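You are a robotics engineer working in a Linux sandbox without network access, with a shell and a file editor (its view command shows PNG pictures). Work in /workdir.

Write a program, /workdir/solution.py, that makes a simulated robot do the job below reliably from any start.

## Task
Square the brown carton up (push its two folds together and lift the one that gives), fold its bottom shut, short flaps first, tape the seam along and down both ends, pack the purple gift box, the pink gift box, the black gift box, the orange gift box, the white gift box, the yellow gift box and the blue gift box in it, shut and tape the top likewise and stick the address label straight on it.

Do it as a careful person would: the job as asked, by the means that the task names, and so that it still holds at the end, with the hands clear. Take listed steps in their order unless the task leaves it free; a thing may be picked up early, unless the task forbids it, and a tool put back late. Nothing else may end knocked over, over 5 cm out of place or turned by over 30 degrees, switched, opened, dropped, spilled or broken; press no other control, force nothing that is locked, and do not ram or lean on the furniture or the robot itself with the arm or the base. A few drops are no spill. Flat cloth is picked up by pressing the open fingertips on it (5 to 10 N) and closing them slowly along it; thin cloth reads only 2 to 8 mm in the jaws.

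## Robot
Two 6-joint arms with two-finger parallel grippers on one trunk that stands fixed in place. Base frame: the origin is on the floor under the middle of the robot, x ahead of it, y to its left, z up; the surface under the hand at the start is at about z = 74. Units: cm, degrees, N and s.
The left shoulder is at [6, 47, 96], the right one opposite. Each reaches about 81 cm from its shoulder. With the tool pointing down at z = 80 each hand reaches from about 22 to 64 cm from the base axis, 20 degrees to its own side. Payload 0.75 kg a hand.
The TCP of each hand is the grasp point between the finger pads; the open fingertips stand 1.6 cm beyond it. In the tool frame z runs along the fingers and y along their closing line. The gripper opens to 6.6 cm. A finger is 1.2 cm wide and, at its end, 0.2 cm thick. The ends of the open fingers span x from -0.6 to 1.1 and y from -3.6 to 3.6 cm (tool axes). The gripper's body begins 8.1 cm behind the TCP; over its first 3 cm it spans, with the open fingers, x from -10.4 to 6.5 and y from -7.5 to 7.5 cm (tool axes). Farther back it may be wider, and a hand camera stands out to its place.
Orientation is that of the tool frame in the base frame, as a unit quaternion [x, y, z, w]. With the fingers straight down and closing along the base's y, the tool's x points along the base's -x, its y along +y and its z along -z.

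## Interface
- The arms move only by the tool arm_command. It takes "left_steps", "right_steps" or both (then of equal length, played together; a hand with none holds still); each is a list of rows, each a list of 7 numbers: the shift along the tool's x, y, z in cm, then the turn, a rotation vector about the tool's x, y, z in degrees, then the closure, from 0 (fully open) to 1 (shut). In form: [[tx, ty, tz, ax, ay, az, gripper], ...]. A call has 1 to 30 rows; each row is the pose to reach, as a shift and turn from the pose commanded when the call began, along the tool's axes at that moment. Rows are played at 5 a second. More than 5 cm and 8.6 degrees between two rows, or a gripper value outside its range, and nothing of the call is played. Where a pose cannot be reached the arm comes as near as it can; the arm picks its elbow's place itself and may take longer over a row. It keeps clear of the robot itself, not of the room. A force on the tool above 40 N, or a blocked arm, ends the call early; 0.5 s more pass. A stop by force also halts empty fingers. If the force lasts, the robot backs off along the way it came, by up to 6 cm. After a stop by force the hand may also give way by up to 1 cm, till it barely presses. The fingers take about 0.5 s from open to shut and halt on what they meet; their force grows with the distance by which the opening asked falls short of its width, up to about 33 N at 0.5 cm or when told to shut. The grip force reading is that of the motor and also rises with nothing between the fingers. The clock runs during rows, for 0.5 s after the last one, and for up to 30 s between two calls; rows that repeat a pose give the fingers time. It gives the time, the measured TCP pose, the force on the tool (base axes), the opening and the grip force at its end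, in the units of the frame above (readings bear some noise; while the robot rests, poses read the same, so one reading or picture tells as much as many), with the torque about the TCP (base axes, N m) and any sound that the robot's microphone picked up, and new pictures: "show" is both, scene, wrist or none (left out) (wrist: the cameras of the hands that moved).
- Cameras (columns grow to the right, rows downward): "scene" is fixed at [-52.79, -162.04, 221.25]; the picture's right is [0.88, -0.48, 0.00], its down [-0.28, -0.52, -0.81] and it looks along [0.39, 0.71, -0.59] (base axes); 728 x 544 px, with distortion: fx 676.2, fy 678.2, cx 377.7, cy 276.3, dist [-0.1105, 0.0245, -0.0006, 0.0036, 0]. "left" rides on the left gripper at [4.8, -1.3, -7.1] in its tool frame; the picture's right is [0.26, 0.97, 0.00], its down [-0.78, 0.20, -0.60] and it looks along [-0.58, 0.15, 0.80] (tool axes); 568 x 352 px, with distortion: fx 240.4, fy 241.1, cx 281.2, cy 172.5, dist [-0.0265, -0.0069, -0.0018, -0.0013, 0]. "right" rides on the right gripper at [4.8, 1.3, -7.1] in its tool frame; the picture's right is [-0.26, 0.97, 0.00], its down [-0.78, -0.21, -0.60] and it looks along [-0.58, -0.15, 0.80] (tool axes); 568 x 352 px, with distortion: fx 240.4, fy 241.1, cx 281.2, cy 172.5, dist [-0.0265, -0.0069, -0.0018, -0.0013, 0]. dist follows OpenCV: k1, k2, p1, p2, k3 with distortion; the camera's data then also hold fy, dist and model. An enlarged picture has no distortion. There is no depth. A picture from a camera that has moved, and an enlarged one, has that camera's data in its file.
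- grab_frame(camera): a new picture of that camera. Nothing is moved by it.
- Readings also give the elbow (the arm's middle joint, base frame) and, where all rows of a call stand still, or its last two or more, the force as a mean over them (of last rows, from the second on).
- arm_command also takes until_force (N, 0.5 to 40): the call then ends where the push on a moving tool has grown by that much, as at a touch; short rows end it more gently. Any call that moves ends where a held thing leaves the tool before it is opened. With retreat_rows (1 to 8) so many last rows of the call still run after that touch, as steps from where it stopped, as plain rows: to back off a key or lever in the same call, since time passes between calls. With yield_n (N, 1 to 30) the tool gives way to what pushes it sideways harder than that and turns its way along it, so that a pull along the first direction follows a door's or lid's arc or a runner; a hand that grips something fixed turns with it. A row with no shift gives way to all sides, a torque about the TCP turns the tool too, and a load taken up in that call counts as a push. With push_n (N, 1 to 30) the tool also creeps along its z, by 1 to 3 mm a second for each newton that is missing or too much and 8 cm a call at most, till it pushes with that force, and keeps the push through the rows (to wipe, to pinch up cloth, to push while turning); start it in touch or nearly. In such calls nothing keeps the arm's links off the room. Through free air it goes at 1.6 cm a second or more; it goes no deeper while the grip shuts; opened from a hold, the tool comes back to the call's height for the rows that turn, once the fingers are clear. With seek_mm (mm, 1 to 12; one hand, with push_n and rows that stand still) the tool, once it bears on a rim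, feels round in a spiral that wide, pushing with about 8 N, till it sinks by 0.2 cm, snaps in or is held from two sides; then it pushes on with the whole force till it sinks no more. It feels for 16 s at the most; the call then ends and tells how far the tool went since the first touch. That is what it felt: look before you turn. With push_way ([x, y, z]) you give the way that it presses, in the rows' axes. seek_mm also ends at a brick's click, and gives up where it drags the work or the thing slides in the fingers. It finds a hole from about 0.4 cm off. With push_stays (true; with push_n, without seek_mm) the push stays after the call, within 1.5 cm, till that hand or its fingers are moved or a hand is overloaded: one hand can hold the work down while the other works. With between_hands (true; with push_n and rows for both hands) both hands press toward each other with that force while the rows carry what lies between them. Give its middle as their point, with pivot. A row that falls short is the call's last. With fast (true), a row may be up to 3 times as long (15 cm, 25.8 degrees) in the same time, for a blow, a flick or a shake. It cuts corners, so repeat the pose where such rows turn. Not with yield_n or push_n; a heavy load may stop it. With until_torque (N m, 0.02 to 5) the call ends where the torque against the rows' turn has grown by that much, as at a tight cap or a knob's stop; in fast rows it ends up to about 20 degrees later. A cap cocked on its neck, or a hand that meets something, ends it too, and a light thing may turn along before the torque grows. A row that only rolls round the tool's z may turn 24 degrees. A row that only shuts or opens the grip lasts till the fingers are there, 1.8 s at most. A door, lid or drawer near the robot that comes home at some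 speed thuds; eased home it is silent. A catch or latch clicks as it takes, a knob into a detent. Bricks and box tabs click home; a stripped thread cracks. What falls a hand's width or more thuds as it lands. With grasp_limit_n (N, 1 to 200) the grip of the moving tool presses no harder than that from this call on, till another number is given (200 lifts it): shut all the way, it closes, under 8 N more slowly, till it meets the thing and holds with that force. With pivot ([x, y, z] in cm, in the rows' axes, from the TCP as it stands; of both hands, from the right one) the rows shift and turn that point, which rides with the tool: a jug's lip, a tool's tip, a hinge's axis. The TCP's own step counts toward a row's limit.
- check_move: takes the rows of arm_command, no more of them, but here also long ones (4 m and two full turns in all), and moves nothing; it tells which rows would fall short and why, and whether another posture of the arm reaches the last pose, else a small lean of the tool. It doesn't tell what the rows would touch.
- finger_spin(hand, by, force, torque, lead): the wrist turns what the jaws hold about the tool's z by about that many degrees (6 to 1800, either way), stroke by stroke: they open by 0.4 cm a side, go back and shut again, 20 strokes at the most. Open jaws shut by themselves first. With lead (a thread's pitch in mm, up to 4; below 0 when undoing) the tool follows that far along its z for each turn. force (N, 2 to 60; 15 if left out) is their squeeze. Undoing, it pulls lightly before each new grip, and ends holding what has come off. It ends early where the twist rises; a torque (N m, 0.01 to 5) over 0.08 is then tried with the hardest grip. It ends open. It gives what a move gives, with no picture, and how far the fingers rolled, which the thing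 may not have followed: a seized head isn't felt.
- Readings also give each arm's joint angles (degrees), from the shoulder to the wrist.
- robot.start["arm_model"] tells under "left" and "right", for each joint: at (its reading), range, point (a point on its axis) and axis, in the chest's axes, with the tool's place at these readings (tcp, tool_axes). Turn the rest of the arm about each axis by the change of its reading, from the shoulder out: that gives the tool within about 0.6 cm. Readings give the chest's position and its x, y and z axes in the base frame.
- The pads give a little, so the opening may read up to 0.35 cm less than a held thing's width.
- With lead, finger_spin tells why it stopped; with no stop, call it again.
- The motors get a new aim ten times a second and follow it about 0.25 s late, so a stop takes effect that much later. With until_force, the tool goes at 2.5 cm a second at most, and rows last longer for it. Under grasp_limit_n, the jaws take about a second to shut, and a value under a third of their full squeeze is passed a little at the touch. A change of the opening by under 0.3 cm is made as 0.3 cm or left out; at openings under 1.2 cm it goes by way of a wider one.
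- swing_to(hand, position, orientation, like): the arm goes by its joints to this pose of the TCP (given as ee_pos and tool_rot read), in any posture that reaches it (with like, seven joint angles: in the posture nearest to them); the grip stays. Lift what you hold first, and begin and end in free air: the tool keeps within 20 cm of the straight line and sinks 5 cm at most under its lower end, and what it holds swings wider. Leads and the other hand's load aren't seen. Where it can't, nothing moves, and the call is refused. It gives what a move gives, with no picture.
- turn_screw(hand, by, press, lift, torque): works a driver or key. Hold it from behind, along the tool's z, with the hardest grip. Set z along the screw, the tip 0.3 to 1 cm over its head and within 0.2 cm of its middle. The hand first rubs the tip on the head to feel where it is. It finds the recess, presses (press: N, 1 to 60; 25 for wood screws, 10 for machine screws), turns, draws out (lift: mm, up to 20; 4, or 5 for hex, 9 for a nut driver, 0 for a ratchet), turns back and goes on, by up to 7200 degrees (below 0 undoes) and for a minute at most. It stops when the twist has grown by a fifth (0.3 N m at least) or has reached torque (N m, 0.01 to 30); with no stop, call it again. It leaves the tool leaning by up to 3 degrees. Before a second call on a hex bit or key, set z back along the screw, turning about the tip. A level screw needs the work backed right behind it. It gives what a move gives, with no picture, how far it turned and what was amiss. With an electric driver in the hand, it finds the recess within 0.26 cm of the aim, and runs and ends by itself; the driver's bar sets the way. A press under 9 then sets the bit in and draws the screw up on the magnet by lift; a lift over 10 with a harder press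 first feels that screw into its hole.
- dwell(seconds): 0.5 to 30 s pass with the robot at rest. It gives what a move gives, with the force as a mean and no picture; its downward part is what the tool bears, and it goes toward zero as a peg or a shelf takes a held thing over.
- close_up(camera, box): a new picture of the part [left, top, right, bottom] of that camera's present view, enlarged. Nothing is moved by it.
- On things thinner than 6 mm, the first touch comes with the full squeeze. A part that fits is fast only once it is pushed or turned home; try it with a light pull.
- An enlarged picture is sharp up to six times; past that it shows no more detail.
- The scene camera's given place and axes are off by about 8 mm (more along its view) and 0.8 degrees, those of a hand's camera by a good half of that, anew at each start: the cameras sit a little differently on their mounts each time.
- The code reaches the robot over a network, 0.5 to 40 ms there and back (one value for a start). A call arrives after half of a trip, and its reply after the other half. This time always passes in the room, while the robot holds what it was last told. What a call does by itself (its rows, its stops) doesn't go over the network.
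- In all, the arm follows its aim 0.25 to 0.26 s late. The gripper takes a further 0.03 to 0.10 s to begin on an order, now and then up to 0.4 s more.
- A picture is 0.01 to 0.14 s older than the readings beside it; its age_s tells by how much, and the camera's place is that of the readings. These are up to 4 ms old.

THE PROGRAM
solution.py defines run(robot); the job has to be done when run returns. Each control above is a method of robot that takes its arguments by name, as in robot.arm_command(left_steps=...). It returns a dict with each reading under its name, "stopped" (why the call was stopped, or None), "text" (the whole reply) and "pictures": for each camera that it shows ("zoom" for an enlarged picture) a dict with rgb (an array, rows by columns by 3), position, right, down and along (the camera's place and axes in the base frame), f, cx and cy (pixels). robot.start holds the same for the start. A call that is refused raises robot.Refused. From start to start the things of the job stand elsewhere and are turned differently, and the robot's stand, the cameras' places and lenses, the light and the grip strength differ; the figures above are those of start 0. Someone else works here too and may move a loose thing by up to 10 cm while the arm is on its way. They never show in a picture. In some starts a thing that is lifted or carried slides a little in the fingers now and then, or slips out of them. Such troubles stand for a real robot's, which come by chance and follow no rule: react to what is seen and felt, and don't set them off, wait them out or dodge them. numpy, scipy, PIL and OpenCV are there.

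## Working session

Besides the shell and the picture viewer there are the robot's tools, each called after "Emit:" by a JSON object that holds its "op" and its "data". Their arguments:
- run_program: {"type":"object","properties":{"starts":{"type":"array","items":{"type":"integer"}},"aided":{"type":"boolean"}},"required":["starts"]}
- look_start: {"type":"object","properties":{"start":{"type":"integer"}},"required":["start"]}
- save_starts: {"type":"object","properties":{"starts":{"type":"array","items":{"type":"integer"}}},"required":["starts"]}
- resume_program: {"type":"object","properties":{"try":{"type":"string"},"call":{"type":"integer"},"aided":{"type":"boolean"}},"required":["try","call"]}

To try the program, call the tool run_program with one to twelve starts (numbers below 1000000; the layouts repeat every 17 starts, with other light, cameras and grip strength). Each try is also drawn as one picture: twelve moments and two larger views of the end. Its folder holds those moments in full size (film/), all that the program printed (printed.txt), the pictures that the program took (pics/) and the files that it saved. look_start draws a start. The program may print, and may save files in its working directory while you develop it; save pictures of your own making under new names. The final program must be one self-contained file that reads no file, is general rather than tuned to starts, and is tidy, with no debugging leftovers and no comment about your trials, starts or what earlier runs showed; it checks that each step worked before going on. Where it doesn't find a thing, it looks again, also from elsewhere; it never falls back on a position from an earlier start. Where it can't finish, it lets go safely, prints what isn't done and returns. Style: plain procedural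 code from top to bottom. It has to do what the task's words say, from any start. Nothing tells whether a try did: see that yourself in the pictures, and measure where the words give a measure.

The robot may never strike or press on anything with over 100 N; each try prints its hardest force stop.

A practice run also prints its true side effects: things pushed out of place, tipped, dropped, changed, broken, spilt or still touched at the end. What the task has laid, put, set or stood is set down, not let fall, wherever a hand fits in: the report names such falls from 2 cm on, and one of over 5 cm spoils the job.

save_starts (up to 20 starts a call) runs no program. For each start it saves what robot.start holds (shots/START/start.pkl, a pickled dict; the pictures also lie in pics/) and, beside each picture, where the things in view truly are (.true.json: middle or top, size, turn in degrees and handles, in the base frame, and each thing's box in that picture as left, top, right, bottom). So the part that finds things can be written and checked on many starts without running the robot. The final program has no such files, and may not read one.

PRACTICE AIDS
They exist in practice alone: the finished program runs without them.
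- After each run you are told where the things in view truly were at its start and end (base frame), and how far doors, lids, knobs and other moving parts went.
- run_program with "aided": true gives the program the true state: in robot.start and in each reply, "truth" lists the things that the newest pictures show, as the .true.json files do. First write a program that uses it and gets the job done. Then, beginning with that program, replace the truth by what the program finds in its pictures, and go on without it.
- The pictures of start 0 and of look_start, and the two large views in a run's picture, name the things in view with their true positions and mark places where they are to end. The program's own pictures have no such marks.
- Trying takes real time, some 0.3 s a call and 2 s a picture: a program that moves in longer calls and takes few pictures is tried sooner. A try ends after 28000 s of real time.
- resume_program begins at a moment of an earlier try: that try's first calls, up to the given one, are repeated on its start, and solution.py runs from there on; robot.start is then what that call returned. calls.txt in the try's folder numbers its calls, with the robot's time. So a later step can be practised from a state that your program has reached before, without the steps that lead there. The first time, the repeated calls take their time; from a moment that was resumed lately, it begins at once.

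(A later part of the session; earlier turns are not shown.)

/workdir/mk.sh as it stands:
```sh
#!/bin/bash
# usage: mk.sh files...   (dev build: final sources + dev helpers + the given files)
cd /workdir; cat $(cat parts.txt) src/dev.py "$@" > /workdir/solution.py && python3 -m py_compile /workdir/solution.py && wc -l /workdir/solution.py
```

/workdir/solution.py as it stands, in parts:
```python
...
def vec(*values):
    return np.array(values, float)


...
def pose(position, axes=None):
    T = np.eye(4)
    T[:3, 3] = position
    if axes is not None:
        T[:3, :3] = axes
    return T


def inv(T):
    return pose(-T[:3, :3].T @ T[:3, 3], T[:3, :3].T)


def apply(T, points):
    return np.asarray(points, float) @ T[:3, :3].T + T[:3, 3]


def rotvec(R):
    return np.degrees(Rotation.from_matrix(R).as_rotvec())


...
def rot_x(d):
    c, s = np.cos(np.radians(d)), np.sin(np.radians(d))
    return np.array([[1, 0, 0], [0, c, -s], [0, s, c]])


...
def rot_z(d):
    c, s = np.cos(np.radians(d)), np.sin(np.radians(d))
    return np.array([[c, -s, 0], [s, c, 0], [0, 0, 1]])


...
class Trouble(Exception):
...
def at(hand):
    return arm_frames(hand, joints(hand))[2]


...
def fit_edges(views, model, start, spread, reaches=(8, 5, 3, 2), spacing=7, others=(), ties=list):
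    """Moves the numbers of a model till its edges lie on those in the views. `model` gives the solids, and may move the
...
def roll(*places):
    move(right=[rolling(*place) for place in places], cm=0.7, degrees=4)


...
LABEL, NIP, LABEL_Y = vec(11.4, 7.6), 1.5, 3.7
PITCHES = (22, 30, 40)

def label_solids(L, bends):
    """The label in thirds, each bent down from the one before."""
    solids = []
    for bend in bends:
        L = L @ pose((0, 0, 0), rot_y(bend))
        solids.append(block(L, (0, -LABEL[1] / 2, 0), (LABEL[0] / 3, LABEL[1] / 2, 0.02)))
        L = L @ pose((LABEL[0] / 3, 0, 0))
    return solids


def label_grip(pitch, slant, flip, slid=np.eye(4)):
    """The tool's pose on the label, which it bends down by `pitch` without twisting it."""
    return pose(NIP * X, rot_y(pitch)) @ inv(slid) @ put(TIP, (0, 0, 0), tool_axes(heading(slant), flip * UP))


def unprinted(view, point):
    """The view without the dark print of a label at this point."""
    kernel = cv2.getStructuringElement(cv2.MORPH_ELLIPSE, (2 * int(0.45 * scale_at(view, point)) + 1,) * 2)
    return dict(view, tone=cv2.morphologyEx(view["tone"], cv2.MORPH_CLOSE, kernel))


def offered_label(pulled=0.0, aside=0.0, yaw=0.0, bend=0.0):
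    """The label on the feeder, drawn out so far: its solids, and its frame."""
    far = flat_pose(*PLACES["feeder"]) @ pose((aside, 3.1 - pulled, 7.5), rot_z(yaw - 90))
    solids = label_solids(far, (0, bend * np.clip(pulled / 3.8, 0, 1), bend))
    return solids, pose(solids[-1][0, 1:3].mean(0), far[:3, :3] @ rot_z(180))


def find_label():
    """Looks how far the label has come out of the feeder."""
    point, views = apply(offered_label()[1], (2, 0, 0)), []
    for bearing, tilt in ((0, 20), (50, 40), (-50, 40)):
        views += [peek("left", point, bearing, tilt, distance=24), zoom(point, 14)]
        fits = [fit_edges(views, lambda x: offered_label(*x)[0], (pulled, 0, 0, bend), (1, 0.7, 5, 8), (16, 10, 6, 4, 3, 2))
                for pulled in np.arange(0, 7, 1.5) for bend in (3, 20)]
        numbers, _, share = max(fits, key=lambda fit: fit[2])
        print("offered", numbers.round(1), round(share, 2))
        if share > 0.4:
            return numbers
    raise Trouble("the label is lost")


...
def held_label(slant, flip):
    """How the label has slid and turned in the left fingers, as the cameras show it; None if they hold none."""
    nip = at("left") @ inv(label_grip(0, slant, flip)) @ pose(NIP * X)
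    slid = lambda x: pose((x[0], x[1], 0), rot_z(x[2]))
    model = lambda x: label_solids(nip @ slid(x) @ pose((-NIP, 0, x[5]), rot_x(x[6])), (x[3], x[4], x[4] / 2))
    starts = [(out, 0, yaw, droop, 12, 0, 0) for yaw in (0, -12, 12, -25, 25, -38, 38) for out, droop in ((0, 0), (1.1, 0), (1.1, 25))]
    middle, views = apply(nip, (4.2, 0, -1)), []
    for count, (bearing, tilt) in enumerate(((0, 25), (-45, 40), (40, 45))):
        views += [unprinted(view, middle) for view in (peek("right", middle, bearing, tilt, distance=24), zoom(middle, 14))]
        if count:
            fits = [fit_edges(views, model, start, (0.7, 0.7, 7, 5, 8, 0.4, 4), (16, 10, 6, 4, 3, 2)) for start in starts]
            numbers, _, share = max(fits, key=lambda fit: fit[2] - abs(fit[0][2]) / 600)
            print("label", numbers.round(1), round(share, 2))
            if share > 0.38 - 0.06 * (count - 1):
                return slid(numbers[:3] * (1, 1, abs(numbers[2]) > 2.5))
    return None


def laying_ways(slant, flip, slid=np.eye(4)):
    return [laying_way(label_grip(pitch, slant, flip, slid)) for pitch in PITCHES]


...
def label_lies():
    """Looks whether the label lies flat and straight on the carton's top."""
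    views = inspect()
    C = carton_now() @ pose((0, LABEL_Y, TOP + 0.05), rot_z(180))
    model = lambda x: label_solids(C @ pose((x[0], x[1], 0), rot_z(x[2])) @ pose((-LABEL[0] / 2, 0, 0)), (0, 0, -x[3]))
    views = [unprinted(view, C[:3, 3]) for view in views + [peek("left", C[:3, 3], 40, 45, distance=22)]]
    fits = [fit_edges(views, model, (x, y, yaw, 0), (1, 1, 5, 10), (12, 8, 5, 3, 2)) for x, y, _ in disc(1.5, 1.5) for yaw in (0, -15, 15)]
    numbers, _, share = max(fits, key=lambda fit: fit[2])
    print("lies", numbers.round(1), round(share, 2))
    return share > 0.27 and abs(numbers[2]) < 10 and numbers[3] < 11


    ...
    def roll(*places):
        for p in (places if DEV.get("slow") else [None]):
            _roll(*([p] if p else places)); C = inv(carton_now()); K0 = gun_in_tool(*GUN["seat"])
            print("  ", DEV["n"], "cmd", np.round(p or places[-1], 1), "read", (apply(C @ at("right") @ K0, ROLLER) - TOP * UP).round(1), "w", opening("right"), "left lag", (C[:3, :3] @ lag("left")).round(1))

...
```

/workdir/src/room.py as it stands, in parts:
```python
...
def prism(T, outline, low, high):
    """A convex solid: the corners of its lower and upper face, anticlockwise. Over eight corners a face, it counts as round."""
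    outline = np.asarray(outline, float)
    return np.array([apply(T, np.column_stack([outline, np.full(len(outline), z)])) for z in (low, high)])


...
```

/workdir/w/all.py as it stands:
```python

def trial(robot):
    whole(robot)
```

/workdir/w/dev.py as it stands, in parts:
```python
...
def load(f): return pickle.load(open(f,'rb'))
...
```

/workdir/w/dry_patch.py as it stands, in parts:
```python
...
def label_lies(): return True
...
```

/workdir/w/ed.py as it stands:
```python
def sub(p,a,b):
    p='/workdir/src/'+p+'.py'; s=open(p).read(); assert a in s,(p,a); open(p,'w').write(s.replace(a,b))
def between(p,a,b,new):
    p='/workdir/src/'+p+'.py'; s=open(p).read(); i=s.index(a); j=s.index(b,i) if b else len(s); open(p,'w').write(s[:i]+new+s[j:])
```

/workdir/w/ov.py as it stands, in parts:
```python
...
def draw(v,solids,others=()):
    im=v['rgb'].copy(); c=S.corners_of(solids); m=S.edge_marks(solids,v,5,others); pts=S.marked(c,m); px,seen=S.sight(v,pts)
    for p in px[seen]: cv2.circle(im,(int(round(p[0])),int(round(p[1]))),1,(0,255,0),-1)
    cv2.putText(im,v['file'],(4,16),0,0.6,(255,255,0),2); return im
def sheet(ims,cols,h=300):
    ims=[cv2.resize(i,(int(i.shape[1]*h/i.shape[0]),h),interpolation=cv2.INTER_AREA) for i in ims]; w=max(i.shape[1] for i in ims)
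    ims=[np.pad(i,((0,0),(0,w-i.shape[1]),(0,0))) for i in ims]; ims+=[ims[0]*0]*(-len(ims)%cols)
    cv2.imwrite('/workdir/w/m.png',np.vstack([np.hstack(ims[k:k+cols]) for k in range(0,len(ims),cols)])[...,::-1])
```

```bash
cd /workdir && cat > w/lab4.py <<'EOF'
import sys,glob,os,re,time; sys.path.insert(0,'/workdir/w'); from ov import *
from solution import *
np.set_printoptions(precision=1,suppress=True,linewidth=200)
d=sys.argv[1]; slant,flip=float(sys.argv[2]),float(sys.argv[3]); names=sys.argv[4:]
views=[load(d,n) for n in names]
nip = at("left") @ inv(label_grip(0, slant, flip)) @ pose(NIP * X)
slid = lambda x: pose((x[0], x[1], 0), rot_z(x[2]))
model = lambda x: label_solids(nip @ slid(x) @ pose((-NIP, 0, x[5]), rot_x(x[6])), (x[3], x[4], x[4] / 2))
starts = [(out, 0, yaw, droop, 12, 0, 0) for yaw in (0, -12, 12, -25, 25, -38, 38) for out, droop in ((0, 0), (1.1, 0), (1.1, 25))]
middle=apply(nip,(4.2,0,-1)); views=[unprinted(v,middle) for v in views]
fits = [fit_edges(views, model, start, (0.7, 0.7, 7, 5, 8, 0.4, 4), (16, 10, 6, 4, 3, 2)) for start in starts]
for s,f in sorted(zip(starts,fits),key=lambda i:-i[1][2])[:10]: print(s[:4],f[0],f[1][2].round(2),round(f[2],2))
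best=max(fits,key=lambda f:f[2])
sheet([draw(v,model(best[0])) for v in views],2,400)
EOF
python3 w/lab4.py 159_start417 -20 1 r587 z588 r590 z591
```

```text
(0, 0, -12, 0) [ 0.  -0.1  0.8 -2.  15.3  0.2  0.5] 0.35 0.5
(0, 0, 0, 0) [ 0.  -0.1  0.9 -2.  15.3  0.2  0.5] 0.35 0.5
(0, 0, 12, 0) [ 0.  -0.1  0.9 -2.  15.3  0.2  0.5] 0.34 0.5
(1.1, 0, 0, 0) [ 0.1 -0.1  0.9 -2.1 15.5  0.1  0.5] 0.35 0.49
(1.1, 0, 25, 25) [-0.1  0.3  9.4 22.2  0.1  0.2  4.1] 0.77 0.49
(1.1, 0, 12, 25) [-0.1  0.3  8.7 22.2  0.2  0.2  3.8] 0.76 0.48
(1.1, 0, 0, 25) [ 0.5  0.5  6.6 22.6 -0.1 -0.   3.5] 0.62 0.48
(1.1, 0, 12, 0) [  0.3  -0.2   0.8 -10.9  32.    0.1   0.2] 0.55 0.45
(1.1, 0, -12, 0) [  0.3  -0.2   0.1 -10.8  32.    0.1   0. ] 0.55 0.45
(1.1, 0, 38, 25) [ 0.4  0.4 20.  21.1  0.1 -0.   8. ] 0.74 0.44
```

View /workdir/w/m.png

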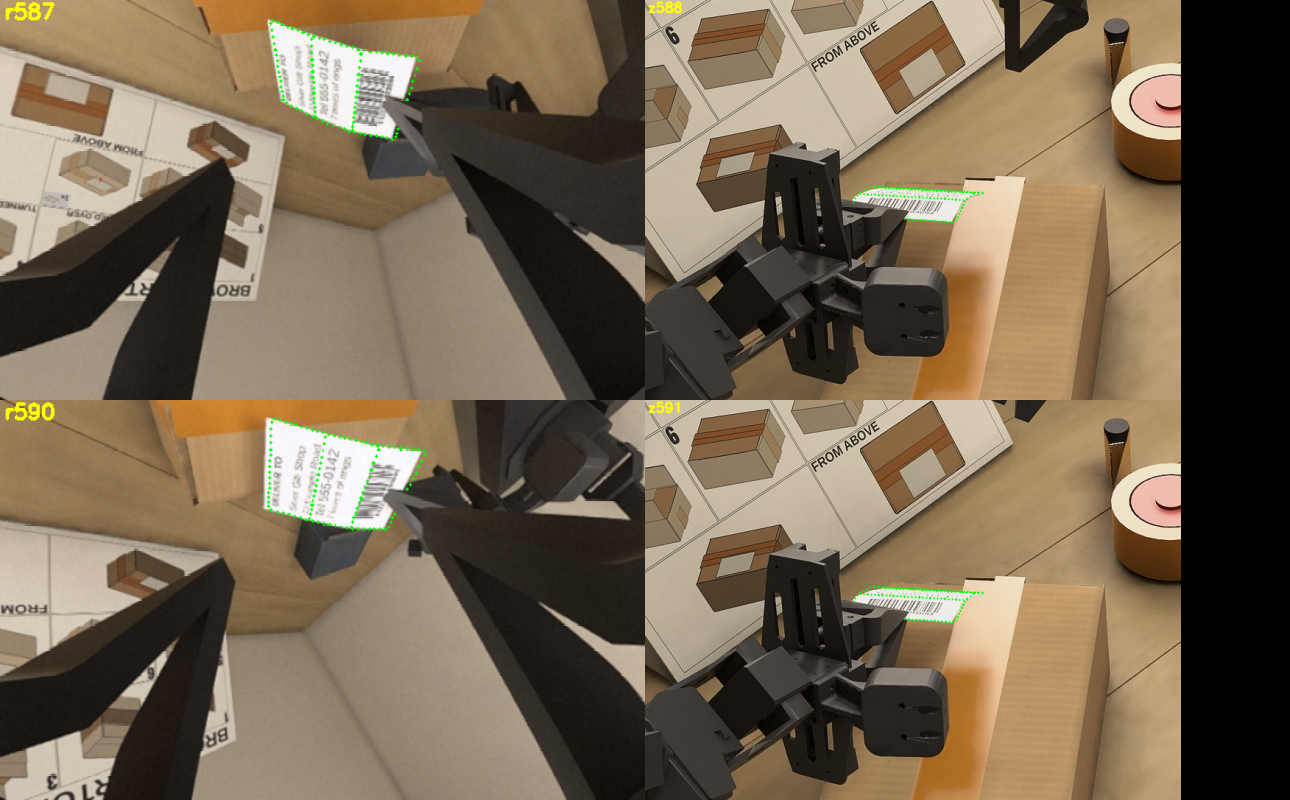

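```bash
cd /workdir && sed -n 60,157p src/vision.py; grep -n "def block" -A14 src/*.py | head -60; grep -n "EDGES\|def corners_of" -A3 src/*.py | head -50
```

```text
    inside = (pixels > 3).all(1) & (pixels < size - 4).all(1) & (offsets @ view["eye"][:3, 2] > 1)
    pixels = pixels * inside[:, None]
    return pixels, inside & (np.linalg.norm(offsets, axis=1) < view["arms"][pixels[:, 1].astype(int) // 4, pixels[:, 0].astype(int) // 4])


def sample(image, pixels):
    grid = pixels.reshape(-1, pixels.shape[-2], 2).astype(np.float32)
    values = cv2.remap(image, grid[..., 0], grid[..., 1], cv2.INTER_LINEAR, borderMode=cv2.BORDER_REPLICATE)
    return values.reshape(pixels.shape[:-1] + image.shape[2:])


def faces_of(solid):
    """Outward normals and offsets: the sides, then the lower and the upper face."""
    low, high = solid
    cap = np.cross(low[1] - low[0], low[2] - low[1])
    normals = np.vstack([np.cross(np.roll(low, -1, 0) - low, high - low), -cap, cap])
    normals /= np.linalg.norm(normals, axis=1)[:, None]
    return normals, (normals * np.vstack([low, low[0], high[0]])).sum(1)


def hidden(points, eye, solids, skin=0.06):
    """Which points lie behind these solids."""
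    out = np.zeros(len(points), bool)
    for solid in solids:
        normals, offsets = faces_of(solid)
        start, rate = normals @ eye - offsets + skin, (points - eye) @ normals.T
        cross = -start / np.where(np.abs(rate) < 1e-9, 1e-9, rate)
        enter = np.where(rate < 0, cross, 0).max(1)
        out |= np.maximum(enter, 0) < np.where(rate >= 0, cross, 1).min(1).clip(max=1)
    return out


def edge_marks(solids, view, spacing, others=()):
    """Marks along the edges that show: the two corners (counted through all solids) that each lies between, and how far along."""
    eye, marks, first = view["eye"][:3, 3], [], 0
    for solid in solids:
        normals, offsets = faces_of(solid)
        seen, k = normals @ eye > offsets, solid.shape[1]
        for i in range(k):
            j = (i + 1) % k
            for a, b, shows in ((i, j, seen[i] or seen[k]), (k + i, k + j, seen[i] or seen[k + 1]),
                                (j, k + j, seen[i] != seen[j] if k > 8 else seen[i] or seen[j])):
                if shows:
                    marks.append((first + a, first + b))
        first += 2 * k
    corners, pairs = corners_of(solids), np.array(marks)
    lengths = np.linalg.norm(project(view, corners[pairs[:, 0]]) - project(view, corners[pairs[:, 1]]), axis=1)
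    counts = np.clip(np.round(lengths / spacing), lengths > spacing / 4, 40).astype(int)
    pairs, shares = np.repeat(pairs, counts, 0), np.concatenate([(np.arange(n) + 0.5) / max(n, 1) for n in counts])
    points = marked(corners, (pairs, shares))
    keep = ~hidden(points, eye, list(solids) + list(others))
    return pairs[keep], shares[keep]


def corners_of(solids):
    return np.concatenate([solid.reshape(-1, 3) for solid in solids])


def marked(corners, marks, further=0.0):
    pairs, shares = marks
    return corners[pairs[:, 0]] + (shares[:, None] + further) * (corners[pairs[:, 1]] - corners[pairs[:, 0]])


def edge_profiles(view, corners, marks, reach):
    """For each mark its pixel, the edge's normal there, and the colour contrast at steps along that normal."""
    pixels = project(view, marked(corners, marks))
    along = project(view, marked(corners, marks, 0.01)) - pixels
    along /= np.maximum(np.linalg.norm(along, axis=1), 1e-9)[:, None]
    normals, steps = along[:, ::-1] * (1, -1), np.arange(-reach - 1, reach + 1.01, 0.5)
    lines = pixels[:, None] + normals[:, None] * steps[None, :, None]
    tones = sum(sample(view["tone"], lines + along[:, None] * k) for k in (-1.5, 0, 1.5)) / 3
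    return pixels, normals, steps[1:-1], np.linalg.norm(tones[:, 2:] - tones[:, :-2], axis=2)


def match_edges(view, corners, marks, reach):
    """For each mark the nearest strong edge in the picture: a pixel on it, its normal and how much it counts."""
    pixels, normals, steps, contrast = edge_profiles(view, corners, marks, reach)
    peaks = (contrast[:, 1:-1] >= contrast[:, 2:]) & (contrast[:, 1:-1] >= contrast[:, :-2])
    merit = peaks * np.sqrt(contrast[:, 1:-1]) * np.exp(-0.7 * (steps[1:-1] / reach) ** 2)
    best, rows = merit.argmax(1) + 1, np.arange(len(pixels))
    before, peak, after = (contrast[rows, best + k] for k in (-1, 0, 1))
    shift = steps[best] + np.clip(0.25 * (before - after) / np.minimum(before - 2 * peak + after, -1e-6), -0.5, 0.5)
    return pixels + normals * shift[:, None], normals, np.clip((peak - 0.12) / 0.4, 0, 1) * (merit.max(1) > 0)


def improve(misses, x, start, spread, trust, widths):
    """One robust step of least squares from x, with `start` and `spread` as what is known beforehand.
    Returns the new numbers, their standard errors and the misses that are left."""
    miss = misses(x)
    slopes = np.column_stack([(misses(x + 0.01 * step) - miss) / 0.01 for step in np.diag(spread)])
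    change = np.zeros(len(x))
    for width in widths:
        weights = trust / (1 + ((miss + slopes @ change) / width) ** 2) ** 2 / 4
        stiffness = slopes.T @ (slopes * weights[:, None]) + np.eye(len(x))
        change = -np.linalg.solve(stiffness, slopes.T @ (weights * miss) + (x - start) / spread)
    return x + change * spread, np.sqrt(np.diag(np.linalg.inv(stiffness))) * spread, miss + slopes @ change


src/room.py:15:def block(T, low, high):
src/room.py-16-    return prism(T, [(low[0], low[1]), (high[0], low[1]), (high[0], high[1]), (low[0], high[1])], low[2], high[2])
src/room.py-17-
src/room.py-18-
src/room.py-19-def drum(T, centre, radius, low, high, corners=32):
src/room.py-20-    angles = np.linspace(0, 2 * np.pi, corners, endpoint=False)
src/room.py-21-    return prism(T, np.column_stack([np.cos(angles), np.sin(angles)]) * radius + centre[:2], low, high)
src/room.py-22-
src/room.py-23-
src/room.py-24-def stand_solids(margin=0.0):
src/room.py-25-    return [block(np.eye(4), (-24, -61, 77), (17.6 + margin, 61, 83.8 + margin)), block(np.eye(4), (-24, -7, 70), (-8, 7, 165))]
src/room.py-26-
src/room.py-27-
src/room.py-28-def furnish():
src/room.py-29-    """The robot's stand, the table and the walls, as blocks that the arms keep out of."""
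--
src/room.py:78:def blocks_but(ignore):
src/room.py-79-    return [solid for name, solids in ROOM.items() if name not in ignore for solid in solids]
src/room.py-80-
src/room.py-81-
src/room.py-82-def gauge(hand, ignore=()):
src/room.py-83-    """A function that tells, for joint angles, the gap between this arm and each block, and last the other arm or its own foot."""
src/room.py-84-    outside, beside = ruler(blocks_but(ignore)), arm_balls(hand, joints(hand))[-2:]
src/room.py-85-    if other(hand) not in ignore:
src/room.py-86-        beside = np.vstack([beside, arm_balls(other(hand), joints(other(hand))) + (0, 0, 0, 1)])
src/room.py-87-
src/room.py-88-    def gaps(q):
src/room.py-89-        balls = arm_balls(hand, q)[:-5]
src/room.py-90-        apart = np.linalg.norm(balls[:, None, :3] - beside[:, :3], axis=2) - balls[:, 3:] - beside[:, 3]
src/room.py-91-        return np.append(outside(balls).min(1), apart.min())
src/room.py-92-
src/vision.py:114:def corners_of(solids):
src/vision.py-115-    return np.concatenate([solid.reshape(-1, 3) for solid in solids])
src/vision.py-116-
src/vision.py-117-
```

```bash
cd /workdir && sed -n 1,22p src/room.py && cat > w/lab5.py <<'EOF'
import sys,glob,os,re,time; sys.path.insert(0,'/workdir/w'); from ov import *
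from solution import *
np.set_printoptions(precision=1,suppress=True,linewidth=200)
def cases():
    for f in sorted(glob.glob('runs/1[3-5]*/printed.txt')):
        d=f.split('/')[1]; txt=open(f).read()
        st=re.findall(r'^style \((\d+), (-?\d+), (-?\d+)\)',txt,re.M); ck=re.findall(r'== 10 tape_shut t=\d+ CHECKPOINT (\d+)',txt)
        if len(st)!=1 or not ck: continue
        fs=sorted((int(os.path.basename(f)[1:-4]),os.path.basename(f)[:-4]) for f in glob.glob('runs/%s/[lrz][0-9]*.pkl'%d))
        fs=[n for k,n in fs if k>int(ck[0])]
        r=[i for i,n in enumerate(fs) if n[0]=='r']
        if not r: continue
        lab=re.findall(r'^label .*',txt,re.M); lies=re.findall(r'^lies .*',txt,re.M)
        yield d,int(st[0][1]),int(st[0][2]),fs[r[0]:r[0]+4],lab,lies,fs
if __name__=='__main__':
  part=int(sys.argv[1])
  for i,(d,slant,flip,names,lab,lies,fs) in enumerate(list(cases())+[('159_start417',-20,1,'r587 z588 r590 z591'.split(),[''],[''],[])]):
    if i%2!=part: continue
    views=[load(d,n) for n in names]
    nip = at("left") @ inv(label_grip(0, slant, flip)) @ pose(NIP * X)
    slid = lambda x: pose((x[0], x[1], 0), rot_z(x[2]))
    model = lambda x: [label_sheet(nip @ slid(x) @ pose((-NIP, 0, x[5]), rot_x(x[6])), (x[3], x[4], x[4] / 2))]
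    starts = [(out, 0, yaw, droop, 12, 0, 0) for yaw in (0, -12, 12, -25, 25, -38, 38) for out, droop in ((0, 0), (1.1, 0), (1.1, 25))]
    middle=apply(nip,(4.2,0,-1)); views=[unprinted(v,middle) for v in views]
    fits = [fit_edges(views, model, start, (0.7, 0.7, 7, 5, 8, 0.4, 4), (16, 10, 6, 4, 3, 2)) for start in starts]
    best=max(fits,key=lambda f:f[2]-abs(f[0][2])/600); rival=max([f for f in fits if abs(f[0][2]-best[0][2])>4],key=lambda f:f[2])
    print(d,best[0],round(best[2],2),'rival',rival[0][2].round(1),round(rival[2],2),'| was',lab[0][6:],'|',lies[-1][5:] if lies else '',flush=True)
EOF
python3 - <<'EOF'
import sys; sys.path.insert(0,'/workdir/w')
from ed import *
between('label','def label_solids','def label_grip','''def label_sheet(L, bends):
    """The label as a solid, in thirds that are each bent down from the one before."""
    slopes = np.radians(np.cumsum(bends)).repeat(2)
    spine = np.cumsum([(0, 0)] + [LABEL[0] / 6 * vec(np.cos(slope), -np.sin(slope)) for slope in slopes], 0)
    outline = np.vstack([spine, spine[::-1] + (0, 0.02)])
    return prism(L @ pose((0, 0, 0), rot_x(90)), np.roll(outline, 1, 0), -LABEL[1] / 2, LABEL[1] / 2)


''')
sub('label','''    solids = label_solids(far, (0, bend * np.clip(pulled / 3.8, 0, 1), bend))
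    return solids, pose(solids[-1][0, 1:3].mean(0), far[:3, :3] @ rot_z(180))''','''    sheet = label_sheet(far, (0, bend * np.clip(pulled / 3.8, 0, 1), bend))
    return [sheet], pose(sheet[:, 7].mean(0), far[:3, :3] @ rot_z(180))''')
sub('label','model = lambda x: label_solids(nip @ slid(x) @ pose((-NIP, 0, x[5]), rot_x(x[6])), (x[3], x[4], x[4] / 2))','model = lambda x: [label_sheet(nip @ slid(x) @ pose((-NIP, 0, x[5]), rot_x(x[6])), (x[3], x[4], x[4] / 2))]')
sub('label','model = lambda x: label_solids(C @ pose((x[0], x[1], 0), rot_z(x[2])) @ pose((-LABEL[0] / 2, 0, 0)), (0, 0, -x[3]))','model = lambda x: [label_sheet(C @ pose((x[0], x[1], 0), rot_z(x[2])) @ pose((-LABEL[0] / 2, 0, 0)), (0, 0, -x[3]))]')
EOF
grep -n label_solids src/*.py; ./mk.sh w/all.py; (time python3 w/lab5.py 0 > w/o0.txt) 2>&1 | grep real & python3 w/lab5.py 1 > w/o1.txt; wait; sort w/o0.txt w/o1.txt
```

```text
# ---------------------------------------------------------------- keeping clear

ROOM = {}
BERTH = 3.0


def prism(T, outline, low, high):
    """A convex solid: the corners of its lower and upper face, anticlockwise. Over eight corners a face, it counts as round."""
    outline = np.asarray(outline, float)
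    return np.array([apply(T, np.column_stack([outline, np.full(len(outline), z)])) for z in (low, high)])


def block(T, low, high):
    return prism(T, [(low[0], low[1]), (high[0], low[1]), (high[0], high[1]), (low[0], high[1])], low[2], high[2])


def drum(T, centre, radius, low, high, corners=32):
    angles = np.linspace(0, 2 * np.pi, corners, endpoint=False)
    return prism(T, np.column_stack([np.cos(angles), np.sin(angles)]) * radius + centre[:2], low, high)

2805 /workdir/solution.py
real	0m16.445s
138_start310 [ 0.4  1.3 -6.1  0.9 12.4  0.4 -0.2] 0.98 rival 17.1 0.38 | was [ 0.1  1.4 -6.4 -0.2 11.8  0.4 -0.6] 0.53 | [ 0.2 -0.2  0.8  4.2] 0.53
138_start311 [-0.3 -0.1 -0.  -0.3 12.7  0.3  0.5] 0.9 rival 4.4 0.5 | was [-0.6 -0.  -0.6 -1.5 11.6  0.3  0.5] 0.54 | [0.2 0.1 0.7 5.4] 0.4
138_start313 [ 0.4 -0.5 -0.6  0.3 13.   0.3  0.8] 0.85 rival -11.1 0.27 | was [ 0.4 -0.4 -0.3  0.4 13.1  0.1  0.4] 0.46 | [ 0.5 -0.1 -0.8  5.4] 0.43
138_start314 [ 0.   0.1 -0.5  1.6 11.4  0.2  1.3] 0.84 rival 14.7 0.38 | was [ 0.   0.2 -0.4  1.9 11.4 -0.   1.3] 0.48 | [0.3 0.2 0.6 4.8] 0.43
138_start315 [ 0.4  0.   2.5  1.2 12.1  0.2  0.2] 0.84 rival 17.5 0.29 | was [-0.  -0.1  2.2 -0.  12.5 -0.1  0.1] 0.46 | [ 0.  -0.5  2.8  4.8] 0.54
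138_start316 [-0.1 -0.2 -0.  -0.1 12.8  0.3  0.4] 0.88 rival -6.8 0.36 | was [-0.4 -0.2  0.2 -0.8 12.7  0.2  0. ] 0.51 | [ 0.2 -0.2  0.8  4.4] 0.5
138_start317 [ 0.1 -0.4 -0.4  0.3 12.7  0.5  0.1] 0.85 rival 6.6 0.27 | was [ 0.1 -0.3  0.2  2.1 11.4  0.4  0.1] 0.46 | [ 0.7 -0.2 -0.8  5.5] 0.49
138_start318 [ 0.3 -0.   0.3  3.2  7.9  0.2  0.1] 0.85 rival -12.6 0.5 | was [ 0.  -0.3  2.  -0.5 15.3  0.3  0.6] 0.67 | [ 0.1 -0.5  1.6  1.9] 0.45
138_start319 [ 0.1  0.1 -0.7  1.5 10.9 -0.   0.6] 0.92 rival -14.4 0.42 | was [ 0.1 -0.5  0.4 -9.9 24.2  0.1 -0.2] 0.41 | [ 0.  -0.5 -0.8 -0.2] 0.4
140_start312 [ 0.  -0.1 -0.1  0.6 13.2  0.1  0.3] 1.0 rival -11.0 0.4 | was [-0.2 -0.1 -0.1 -0.3 13.3  0.1  0.4] 0.58 | [-0.  -0.   0.3  4.8] 0.49
140_start319 [-0.   0.1 -0.8  2.  10.2  0.   0.7] 0.89 rival 6.4 0.42 | was [ 0.1  0.  -0.8  1.7 10.2  0.2  0.5] 0.42 | [ 0.  -0.1 -0.1 -2.2] 0.39
140_start320 [ 0.  -0.2 -0.9  1.  11.1 -0.2  1.9] 0.9 rival 16.1 0.3 | was [-0.3 -0.1 -2.4 -4.8 13.6 -0.4  4.1] 0.37 | [-0.2 -0.  -0.1 -1.6] 0.36
140_start321 [ 0.3  0.   0.6  0.5 11.6  0.  -1.4] 0.66 rival 5.3 0.24 | was [ 0.2  0.1  0.6  0.6 11.6  0.1  0.1] 0.4 | [ 0.2 -0.   0.5  5.4] 0.43
140_start322 [-0.   0.1 -1.  -0.2 12.4  0.2 -0.1] 0.8 rival 6.7 0.51 | was [-0.2 -0.2  0.1  4.9  6.5  0.6 -0.3] 0.51 | [ 0.  -0.2  0.8  4.9] 0.46
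140_start323 [ 0.1 -0.2 -0.1  3.6  9.6  0.2  0.7] 0.95 rival 28.0 0.28 | was [ 0.2 -0.1 -0.1  3.3  9.5  0.3  0.5] 0.52 | [ 0.5 -0.1 -0.2  6. ] 0.54
140_start324 [-0.  -0.3  0.   1.  12.1  0.3  0.1] 0.96 rival -11.8 0.25 | was [-0.2 -0.3 -0.1  0.2 12.5  0.3 -0. ] 0.55 | [ 0.5 -0.3 -0.1  5.6] 0.54
140_start325 [-0.  -0.1 -1.2  0.9 12.   0.2  0. ] 0.73 rival 6.8 0.36 | was [ 0.  -0.3 -1.4  0.4 12.4  0.3 -0.1] 0.46 | [ 0.4 -0.5  0.4  3.4] 0.48
140_start326 [ 0.2 -0.2  0.1  2.7 11.1  0.4  0.2] 0.97 rival 4.8 0.27 | was [ 0.3 -0.1  0.1  1.  12.2  0.5 -0. ] 0.5 | [0.5 0.  0.2 0.5] 0.43
140_start327 [ 0.3 -0.1  0.   1.3 12.2  0.1  0.9] 0.95 rival -7.4 0.31 | was [ 0.  -0.  -0.  -0.3 12.8  0.1  0.9] 0.52 | [0.1 0.1 0.2 5.8] 0.46
141_start330 [ 0.  -0.1 -0.5  0.8 12.7  0.4  0.2] 0.93 rival 15.3 0.31 | was [-0.3 -0.1 -0.4 -0.2 13.1  0.3  0.1] 0.52 | [ 0.2 -0.1  0.4  4.8] 0.56
141_start331 [ 0.  -0.  -0.5 -0.2 12.3  0.1  1. ] 0.91 rival -12.8 0.19 | was [-0.   0.1 -0.4 -0.2 12.4 -0.1  0.8] 0.51 | [0.4 0.3 0.1 5.1] 0.48
141_start332 [ 0.3 -0.1  1.7 -0.5 13.   0.2  0.5] 0.83 rival -13.5 0.18 | was [ 0.  -0.   0.8 -0.2 10.9 -0.  -0.5] 0.48 | [-0.3 -0.2  1.8 -3.3] 0.39
141_start333 [-0.  -0.4 -0.1  0.8 13.1  0.2  0.5] 0.91 rival 5.6 0.3 | was [-0.5 -0.3  0.1 -0.3 13.4  0.   0.4] 0.51 | [ 0.3 -0.2  0.4  5. ] 0.49
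141_start335 [ 0.4 -0.1 -0.4  1.4 12.3  0.2  0.1] 0.98 rival 20.9 0.35 | was [ 0.5 -0.1 -0.8  0.2 13.   0.1 -0.1] 0.56 | [0.7 0.1 0.2 4. ] 0.54
141_start336 [-0.1 -0.1 -0.4  0.8 12.9  0.2  0.6] 0.98 rival 5.4 0.28 | was [ 0.1 -0.1 -0.4  0.7 12.8  0.2  0.6] 0.56 | [0.5 0.1 0.2 5.2] 0.51
141_start338 [ 0.4 -0.3  0.8  2.1 11.9  0.3  0.9] 0.91 rival 17.2 0.37 | was [ 0.1 -0.4  1.   1.8 12.3  0.2  0.9] 0.56 | [-0.1 -0.5  0.1  2.6] 0.48
141_start339 [-0.1  0.1 -0.3  0.8 12.3  0.2 -0.1] 0.8 rival 7.2 0.44 | was [-0.  -0.1 -0.4  1.2 11.7  0.4  0.2] 0.47 | [ 0.4 -0.2  0.2  5. ] 0.51
145_start334 [ 0.1 -0.3 -0.5  1.3 11.6  0.3 -0.2] 0.86 rival -34.2 0.19 | was [ 0.2 -0.5 -0.8  1.6 11.3  0.2  0. ] 0.5 | [ 0.4 -0.4  0.5  3.1] 0.46
146_start334 [ 0.1 -0.1 -0.2  0.7 11.7  0.2  0.3] 0.76 rival -36.6 0.18 | was [ 0.2 -0.2  0.   0.9 11.3  0.3  0.1] 0.42 | [ 0.5 -0.1  0.9  3.9] 0.53
151_start407 [ 0.2  0.1 -0.2  1.1 11.7 -0.   0. ] 0.64 rival 6.0 0.42 | was [ 0.2  0.  -0.2  0.3 12.3  0.1 -0.2] 0.33 | [ 0.1  0.  -0.4  1.2] 0.37
153_start417 [ 0.4  0.1  1.   0.9 11.9  0.   1.2] 0.77 rival 9.8 0.47 | was [ 0.  -0.1  1.3 -1.8 15.  -0.2  0.7] 0.47 | [ 0.3 -0.3  0.6  5.5] 0.54
159_start417 [ 0.3  0.   0.4  0.8 12.3  0.1  0.8] 0.86 rival -3.9 0.62 | was  | 
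```

```bash
cd /workdir && grep -l "^offered" runs/*/printed.txt; grep -h -B2 -A3 "^offered" runs/*/printed.txt | cut -c1-120 | head -40; cat > w/lab6.py <<'EOF'
import sys,glob,os,re,time; sys.path.insert(0,'/workdir/w'); from ov import *
np.set_printoptions(precision=1,suppress=True,linewidth=200)
for i,f in enumerate(sorted(glob.glob('runs/1[3-5]*/printed.txt'))):
    d=f.split('/')[1]
    if i%2!=int(sys.argv[1]) or not any(l.startswith('lies') for l in open(f)): continue
    fs=sorted((int(os.path.basename(f)[1:-4]),os.path.basename(f)[:-4]) for f in glob.glob('runs/%s/[lrz][0-9]*.pkl'%d))
    if len(fs)<4: continue
    views=[load(d,n) for k,n in fs[-4:]]
    S.inspect=lambda: views[:3]; S.peek=lambda *a,**k: views[3]
    print(d,[l.strip() for l in open(f) if l.startswith('lies')][-1],end=' -> '); S.label_lies()
EOF
python3 w/lab6.py 0 > w/o0.txt & python3 w/lab6.py 1 > w/o1.txt; wait; sort w/o0.txt w/o1.txt
```

```text
runs/121_start114/printed.txt
stopped: stopped in row 6 (left hand): the held thing left the tool; the commanded pose is now the measured one
offered [ 4.3  0.1  0.7 -4.3] 0.34
offered [ 5.2  0.7  0.6 55.1] 0.35
offered [ 0.3  1.   0.6 31.5] 0.32
TROUBLE 601 the label is lost ['whole', 'stick_label', 'take_label', 'find_label']
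CHECKPOINT 601
                                                                                                                        
135_start300 lies [ 0.5 -0.2 -0.3  5.7] 0.49 -> lies [ 0.  -0.3 -0.2 -0.4] 0.77
135_start301 lies [ -1.7   0.9 -10.5   7.3] 0.59 -> lies [ -2.3   1.  -12.4  -1.2] 0.79
135_start302 lies [0.2 0.1 0.  5.5] 0.57 -> lies [-0.1  0.  -0.5  0.4] 0.81
135_start303 lies [ 0.4 -0.8  0.3  5.4] 0.56 -> lies [-0.1 -0.8 -0.6 -1.9] 0.68
135_start304 lies [ 0.  -0.4 -5.   0.2] 0.52 -> lies [-0.  -0.4 -5.4 -0.2] 0.74
135_start305 lies [ 0.3  0.1 -0.2  5.5] 0.51 -> lies [-0.  -0.  -0.5  0.6] 0.78
135_start306 lies [ 1.6  1.  -1.2  5.7] 0.63 -> lies [ 1.2  1.  -1.2 -0.4] 0.83
135_start307 lies [ 0.5  0.1 -0.   7. ] 0.57 -> lies [-0.  -0.   0.3 -1.9] 0.75
135_start308 lies [-0.  -1.2  0.6  3.6] 0.4 -> lies [ -0.5   1.9 -24.4   0.4] 0.73
135_start309 lies [0.2 0.  0.3 6.3] 0.38 -> lies [-0.2 -0.1  0.2 -0.3] 0.57
136_start301 lies [ 0.4 -0.2  0.5  5. ] 0.53 -> lies [-0.  -0.2 -0.1 -1. ] 0.87
137_start308 lies [0.5 0.2 0.2 5.1] 0.51 -> lies [ 0.1  0.2 -0.  -0.3] 0.86
138_start310 lies [ 0.2 -0.2  0.8  4.2] 0.53 -> lies [-0.2 -0.2  0.2 -0.3] 0.86
138_start311 lies [0.2 0.1 0.7 5.4] 0.4 -> lies [-0.2  0.1 -1.1 -1.1] 0.62
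138_start313 lies [ 0.5 -0.1 -0.8  5.4] 0.43 -> lies [ 0.2 -0.1 -1.1  0.5] 0.65
138_start314 lies [0.3 0.2 0.6 4.8] 0.43 -> lies [0.  0.1 0.1 0.6] 0.74
138_start315 lies [ 0.  -0.5  2.8  4.8] 0.54 -> lies [-0.3 -0.5  2.1 -0.1] 0.88
138_start316 lies [ 0.2 -0.2  0.8  4.4] 0.5 -> lies [-0.1 -0.2  0.3 -0.9] 0.81
138_start317 lies [ 0.7 -0.2 -0.8  5.5] 0.49 -> lies [ 0.3 -0.2 -1.8 -1.3] 0.71
138_start318 lies [ 0.1 -0.5  1.6  1.9] 0.45 -> lies [-0.1 -0.5  1.1 -0.4] 0.68
138_start319 lies [ 0.  -0.5 -0.8 -0.2] 0.4 -> lies [ 0.  -0.5 -0.4 -0.3] 0.73
140_start312 lies [-0.  -0.   0.3  4.8] 0.49 -> lies [-0.3 -0.  -0.1  0.9] 0.84
140_start319 lies [ 0.  -0.1 -0.1 -2.2] 0.39 -> lies [ 0.1 -0.1 -0.1 -1.7] 0.7
140_start320 lies [-0.2 -0.  -0.1 -1.6] 0.36 -> lies [-0.1 -0.1 -0.8 -0.6] 0.62
140_start321 lies [ 0.2 -0.   0.5  5.4] 0.43 -> lies [-0.1 -0.1 -0.6 -0. ] 0.72
140_start322 lies [ 0.  -0.2  0.8  4.9] 0.46 -> lies [-0.3 -0.2  0.   0.4] 0.74
140_start323 lies [ 0.5 -0.1 -0.2  6. ] 0.54 -> lies [ 0.  -0.2 -0.9 -1.5] 0.85
140_start324 lies [ 0.5 -0.3 -0.1  5.6] 0.54 -> lies [-0.  -0.3 -0.3 -2.4] 0.91
140_start325 lies [ 0.4 -0.5  0.4  3.4] 0.48 -> lies [ 0.1 -0.5  0.4  0.3] 0.71
140_start326 lies [0.5 0.  0.2 0.5] 0.43 -> lies [ 0.4 -0.  -0.2 -1.7] 0.72
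140_start327 lies [0.1 0.1 0.2 5.8] 0.46 -> lies [-0.2  0.  -0.4  0.8] 0.81
141_start330 lies [ 0.2 -0.1  0.4  4.8] 0.56 -> lies [-0.1 -0.2  0.1 -1.1] 0.86
141_start331 lies [0.4 0.3 0.1 5.1] 0.48 -> lies [-0.1  0.2 -0.9 -2.2] 0.79
141_start332 lies [-0.3 -0.2  1.8 -3.3] 0.39 -> lies [-0.3 -0.2  1.5 -3.2] 0.68
141_start333 lies [ 0.3 -0.2  0.4  5. ] 0.49 -> lies [-0.1 -0.2 -0.4 -0.8] 0.78
141_start335 lies [0.7 0.1 0.2 4. ] 0.54 -> lies [ 0.4  0.  -0.7 -0.7] 0.95
141_start336 lies [0.5 0.1 0.2 5.2] 0.51 -> lies [ 0.1  0.  -0.2 -0.2] 0.81
141_start338 lies [-0.1 -0.5  0.1  2.6] 0.48 -> lies [-0.2 -0.5  0.1  1.2] 0.74
141_start339 lies [ 0.4 -0.2  0.2  5. ] 0.51 -> lies [-0.  -0.3 -0.4 -0.3] 0.82
145_start334 lies [ 0.4 -0.4  0.5  3.1] 0.46 -> lies [ 0.1 -0.4 -0.3 -1.9] 0.8
146_start334 lies [ 0.5 -0.1  0.9  3.9] 0.53 -> lies [ 0.2 -0.1  0.2 -1.4] 0.87
151_start407 lies [ 0.1  0.  -0.4  1.2] 0.37 -> lies [ 0.   0.  -0.4  0.7] 0.65
153_start417 lies [ 0.3 -0.3  0.6  5.5] 0.54 -> lies [-0.2 -0.3 -0.3 -1.1] 0.88
```

```bash
cd /workdir && cat > w/lab7.py <<'EOF'
import sys,glob,os,re,time; sys.path.insert(0,'/workdir/w'); from ov import *
from solution import *
np.set_printoptions(precision=1,suppress=True,linewidth=200)
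ims=[]
for d in sys.argv[1:]:
    txt=open('runs/%s/printed.txt'%d).read(); ck=re.findall(r'== 10 tape_shut t=\d+ CHECKPOINT (\d+)',txt)
    fs=sorted((int(os.path.basename(f)[1:-4]),os.path.basename(f)[:-4]) for f in glob.glob('runs/%s/[lrz][0-9]*.pkl'%d))
    fs=[n for k,n in fs if not ck or k>int(ck[0])]; r=[i for i,n in enumerate(fs) if n[0]=='r']; print(d,fs)
    names=fs[r[0]:r[0]+4]; names=[n for n in names if int(n[1:])<int(names[0][1:])+8]
    views=[load(d,n) for n in names]
    holds = [(slant, flip) for slant in (0, -20, 20, -35, 35, -50, 50) for flip in (1, -1)]
    opts = sorted((np.linalg.norm(rotvec(at("left")[:3, :3] @ way[0][:3, :3].T)), hold, p) for hold in holds for p, way in zip(PITCHES, laying_ways(*hold)))
    slant,flip=opts[0][1]
    nip = at("left") @ inv(label_grip(0, slant, flip)) @ pose(NIP * X)
    slid = lambda x: pose((x[0], x[1], 0), rot_z(x[2]))
    model = lambda x: [label_sheet(nip @ slid(x) @ pose((-NIP, 0, x[5]), rot_x(x[6])), (x[3], x[4], x[4] / 2))]
    starts = [(out, 0, yaw, droop, 12, 0, 0) for yaw in (0, -12, 12, -25, 25, -38, 38) for out, droop in ((0, 0), (1.1, 0), (1.1, 25))]
    middle=apply(nip,(4.2,0,-1)); views=[unprinted(v,middle) for v in views]
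    fits = [fit_edges(views, model, start, (0.7, 0.7, 7, 5, 8, 0.4, 4), (16, 10, 6, 4, 3, 2)) for start in starts]
    best=max(fits,key=lambda f:f[2]-abs(f[0][2])/600); rival=max([f for f in fits if abs(f[0][2]-best[0][2])>4],key=lambda f:f[2])
    print(d,round(opts[0][0]),names,best[0],round(best[2],2),'rival',rival[0][2].round(1),round(rival[2],2),flush=True)
    ims+=[draw(v,model(best[0])) for v in views[:2]]
sheet(ims,4,240)
EOF
python3 w/lab7.py 135_start301 135_start304 135_start308 135_start303 136_start301 137_start308 121_start114
```

```text
135_start301 ['l542', 'z543', 'r553', 'z554', 'l603', 'r605', 'z606', 'l608', 'l639', 'r641', 'z642', 'l644']
135_start301 23 ['r553', 'z554'] [ 1.7 -0.2 -7.  -0.7  9.2 -0.1  0.4] 0.91 rival -1.1 0.79
135_start304 ['l602', 'z603', 'r614', 'z615', 'l661', 'r663', 'z664', 'l666']
135_start304 13 ['r614', 'z615'] [ 0.  -0.5 -3.1 -0.6 10.3  0.4  0.4] 0.86 rival 11.3 0.53
135_start308 ['l624', 'z625', 'r637', 'z638', 'l684', 'r686', 'z687', 'l689']
135_start308 23 ['r637', 'z638'] [  0.7  -0.8 -34.   28.9  -3.9   0.3  -0.4] 0.76 rival 3.6 0.37
135_start303 ['l559', 'z560', 'r573', 'z574', 'l620', 'r622', 'z623', 'l625', 'l657', 'r659', 'z660', 'l662']
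135_start303 0 ['r573', 'z574'] [ 0.3 -1.  -0.3 -0.1 13.4  0.7  0.8] 0.79 rival -4.6 0.55
136_start301 ['l542', 'z543', 'r552', 'z553', 'r555', 'z556', 'l603', 'r605', 'z606', 'l608']
136_start301 0 ['r552', 'z553', 'r555', 'z556'] [ 0.6  0.   0.5  1.1 11.7  0.2 -0.2] 0.94 rival 10.4 0.31
137_start308 ['l624', 'z625', 'r634', 'z635', 'r637', 'z638', 'l685', 'r687', 'z688', 'l690']
137_start308 0 ['r634', 'z635', 'r637', 'z638'] [-0.   0.  -0.9  1.  11.8  0.1  0.4] 0.81 rival 4.9 0.53
121_start114 ['l583', 'z584', 'l593', 'z594', 'l596', 'z597', 'l600', 'z601']Traceback (most recent call last):
  File "/workdir/w/lab7.py", line 9, in <module>
    names=fs[r[0]:r[0]+4]; names=[n for n in names if int(n[1:])<int(names[0][1:])+8]
             ~^^^
IndexError: list index out of range
```

View /workdir/w/m.png

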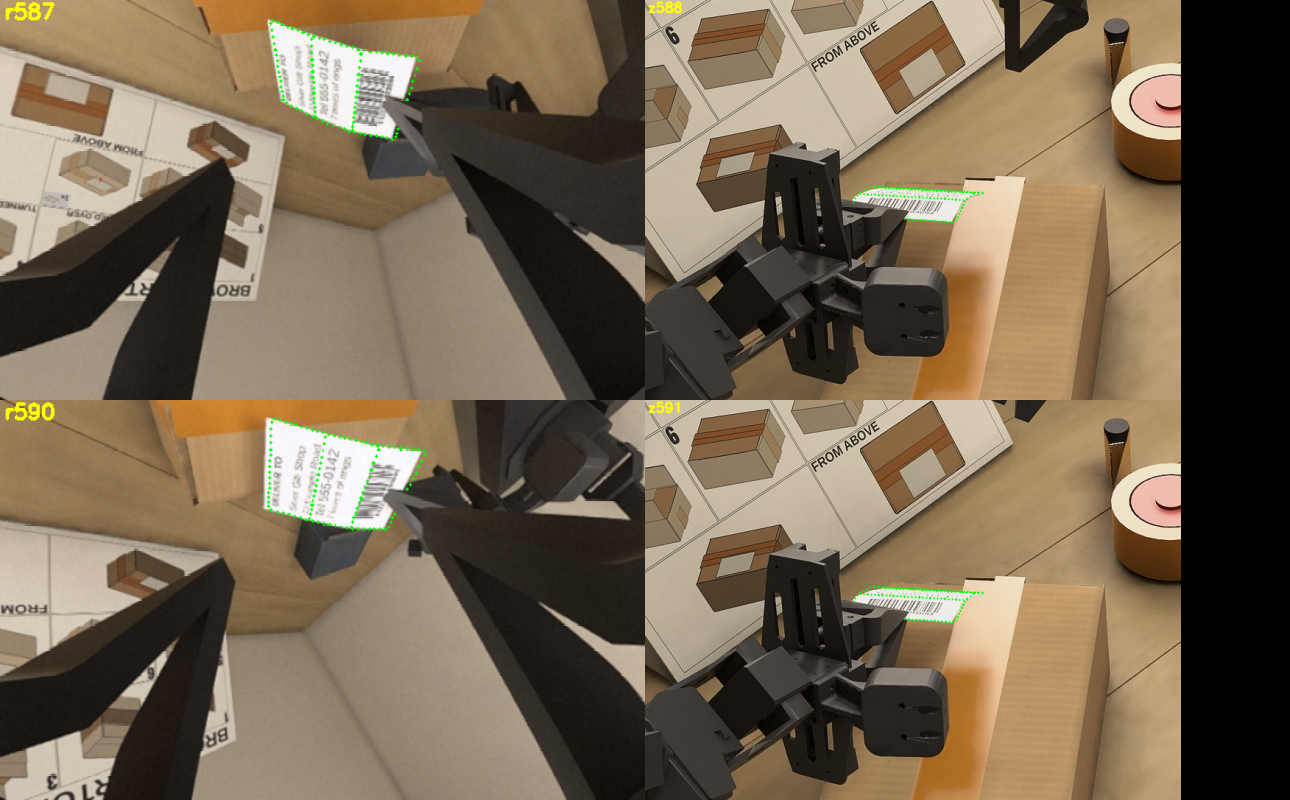

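```bash
cd /workdir && python3 - <<'EOF'
import sys; sys.path.insert(0,'/workdir/w')
from ed import *
sub('label',"if share > 0.4:","if share > 0.55:")
sub('label',"if share > 0.38 - 0.06 * (count - 1):","if share > 0.62 - 0.14 * (count - 1):")
sub('label',"return share > 0.27 and abs(numbers[2]) < 10 and numbers[3] < 11","return share > 0.42 and abs(numbers[2]) < 8 and numbers[3] < 8")
sub('label',"(1, 1, abs(numbers[2]) > 2.5)","(1, 1, abs(numbers[2]) > 1.5)")
EOF
./mk.sh w/all.py; cat > w/lab8.py <<'EOF'
import sys,glob,os,re,time; sys.path.insert(0,'/workdir/w'); from ov import *
from solution import *
np.set_printoptions(precision=1,suppress=True,linewidth=200)
ims=[]
for d,names in (('121_start114','l593 z594'),('121_start114','l593 z594 l596 z597 l600 z601'),('121_start114','l583 z584'),('153_start417',''),('140_start321',''),('141_start335','')):
    if not names:
        txt=open('runs/%s/printed.txt'%d).read(); ck=re.findall(r'== 10 tape_shut t=\d+ CHECKPOINT (\d+)',txt)
        fs=sorted((int(os.path.basename(f)[1:-4]),os.path.basename(f)[:-4]) for f in glob.glob('runs/%s/[lrz][0-9]*.pkl'%d))
        names=' '.join([n for k,n in fs if k>int(ck[0])][:2])
    views=[load(d,n) for n in names.split()]
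    fits = [fit_edges(views, lambda x: offered_label(*x)[0], (pulled, 0, 0, bend), (1, 0.7, 5, 8), (16, 10, 6, 4, 3, 2)) for pulled in np.arange(0, 7, 1.5) for bend in (3, 20)]
    best=max(fits,key=lambda f:f[2]); print(d,names,best[0],round(best[2],2))
    ims+=[draw(v,offered_label(*best[0])[0]) for v in views[:2]]
sheet(ims,4,240)
EOF
python3 w/lab8.py
```

```text
2805 /workdir/solution.py
121_start114 l593 z594 [0.2 0.5 2.4 0.4] 0.16
121_start114 l593 z594 l596 z597 l600 z601 [ 8.1  0.2  0.6 -3.8] 0.2
121_start114 l583 z584 [-0.1  0.1 -0.3  4.2] 0.84
153_start417 l571 z572 [-0.5  0.1  0.1  5.5] 1.0
140_start321 l629 z630 [-0.1  0.  -0.3  3. ] 0.74
141_start335 l553 z554 [-0.   0.  -0.5  2.8] 0.83
```

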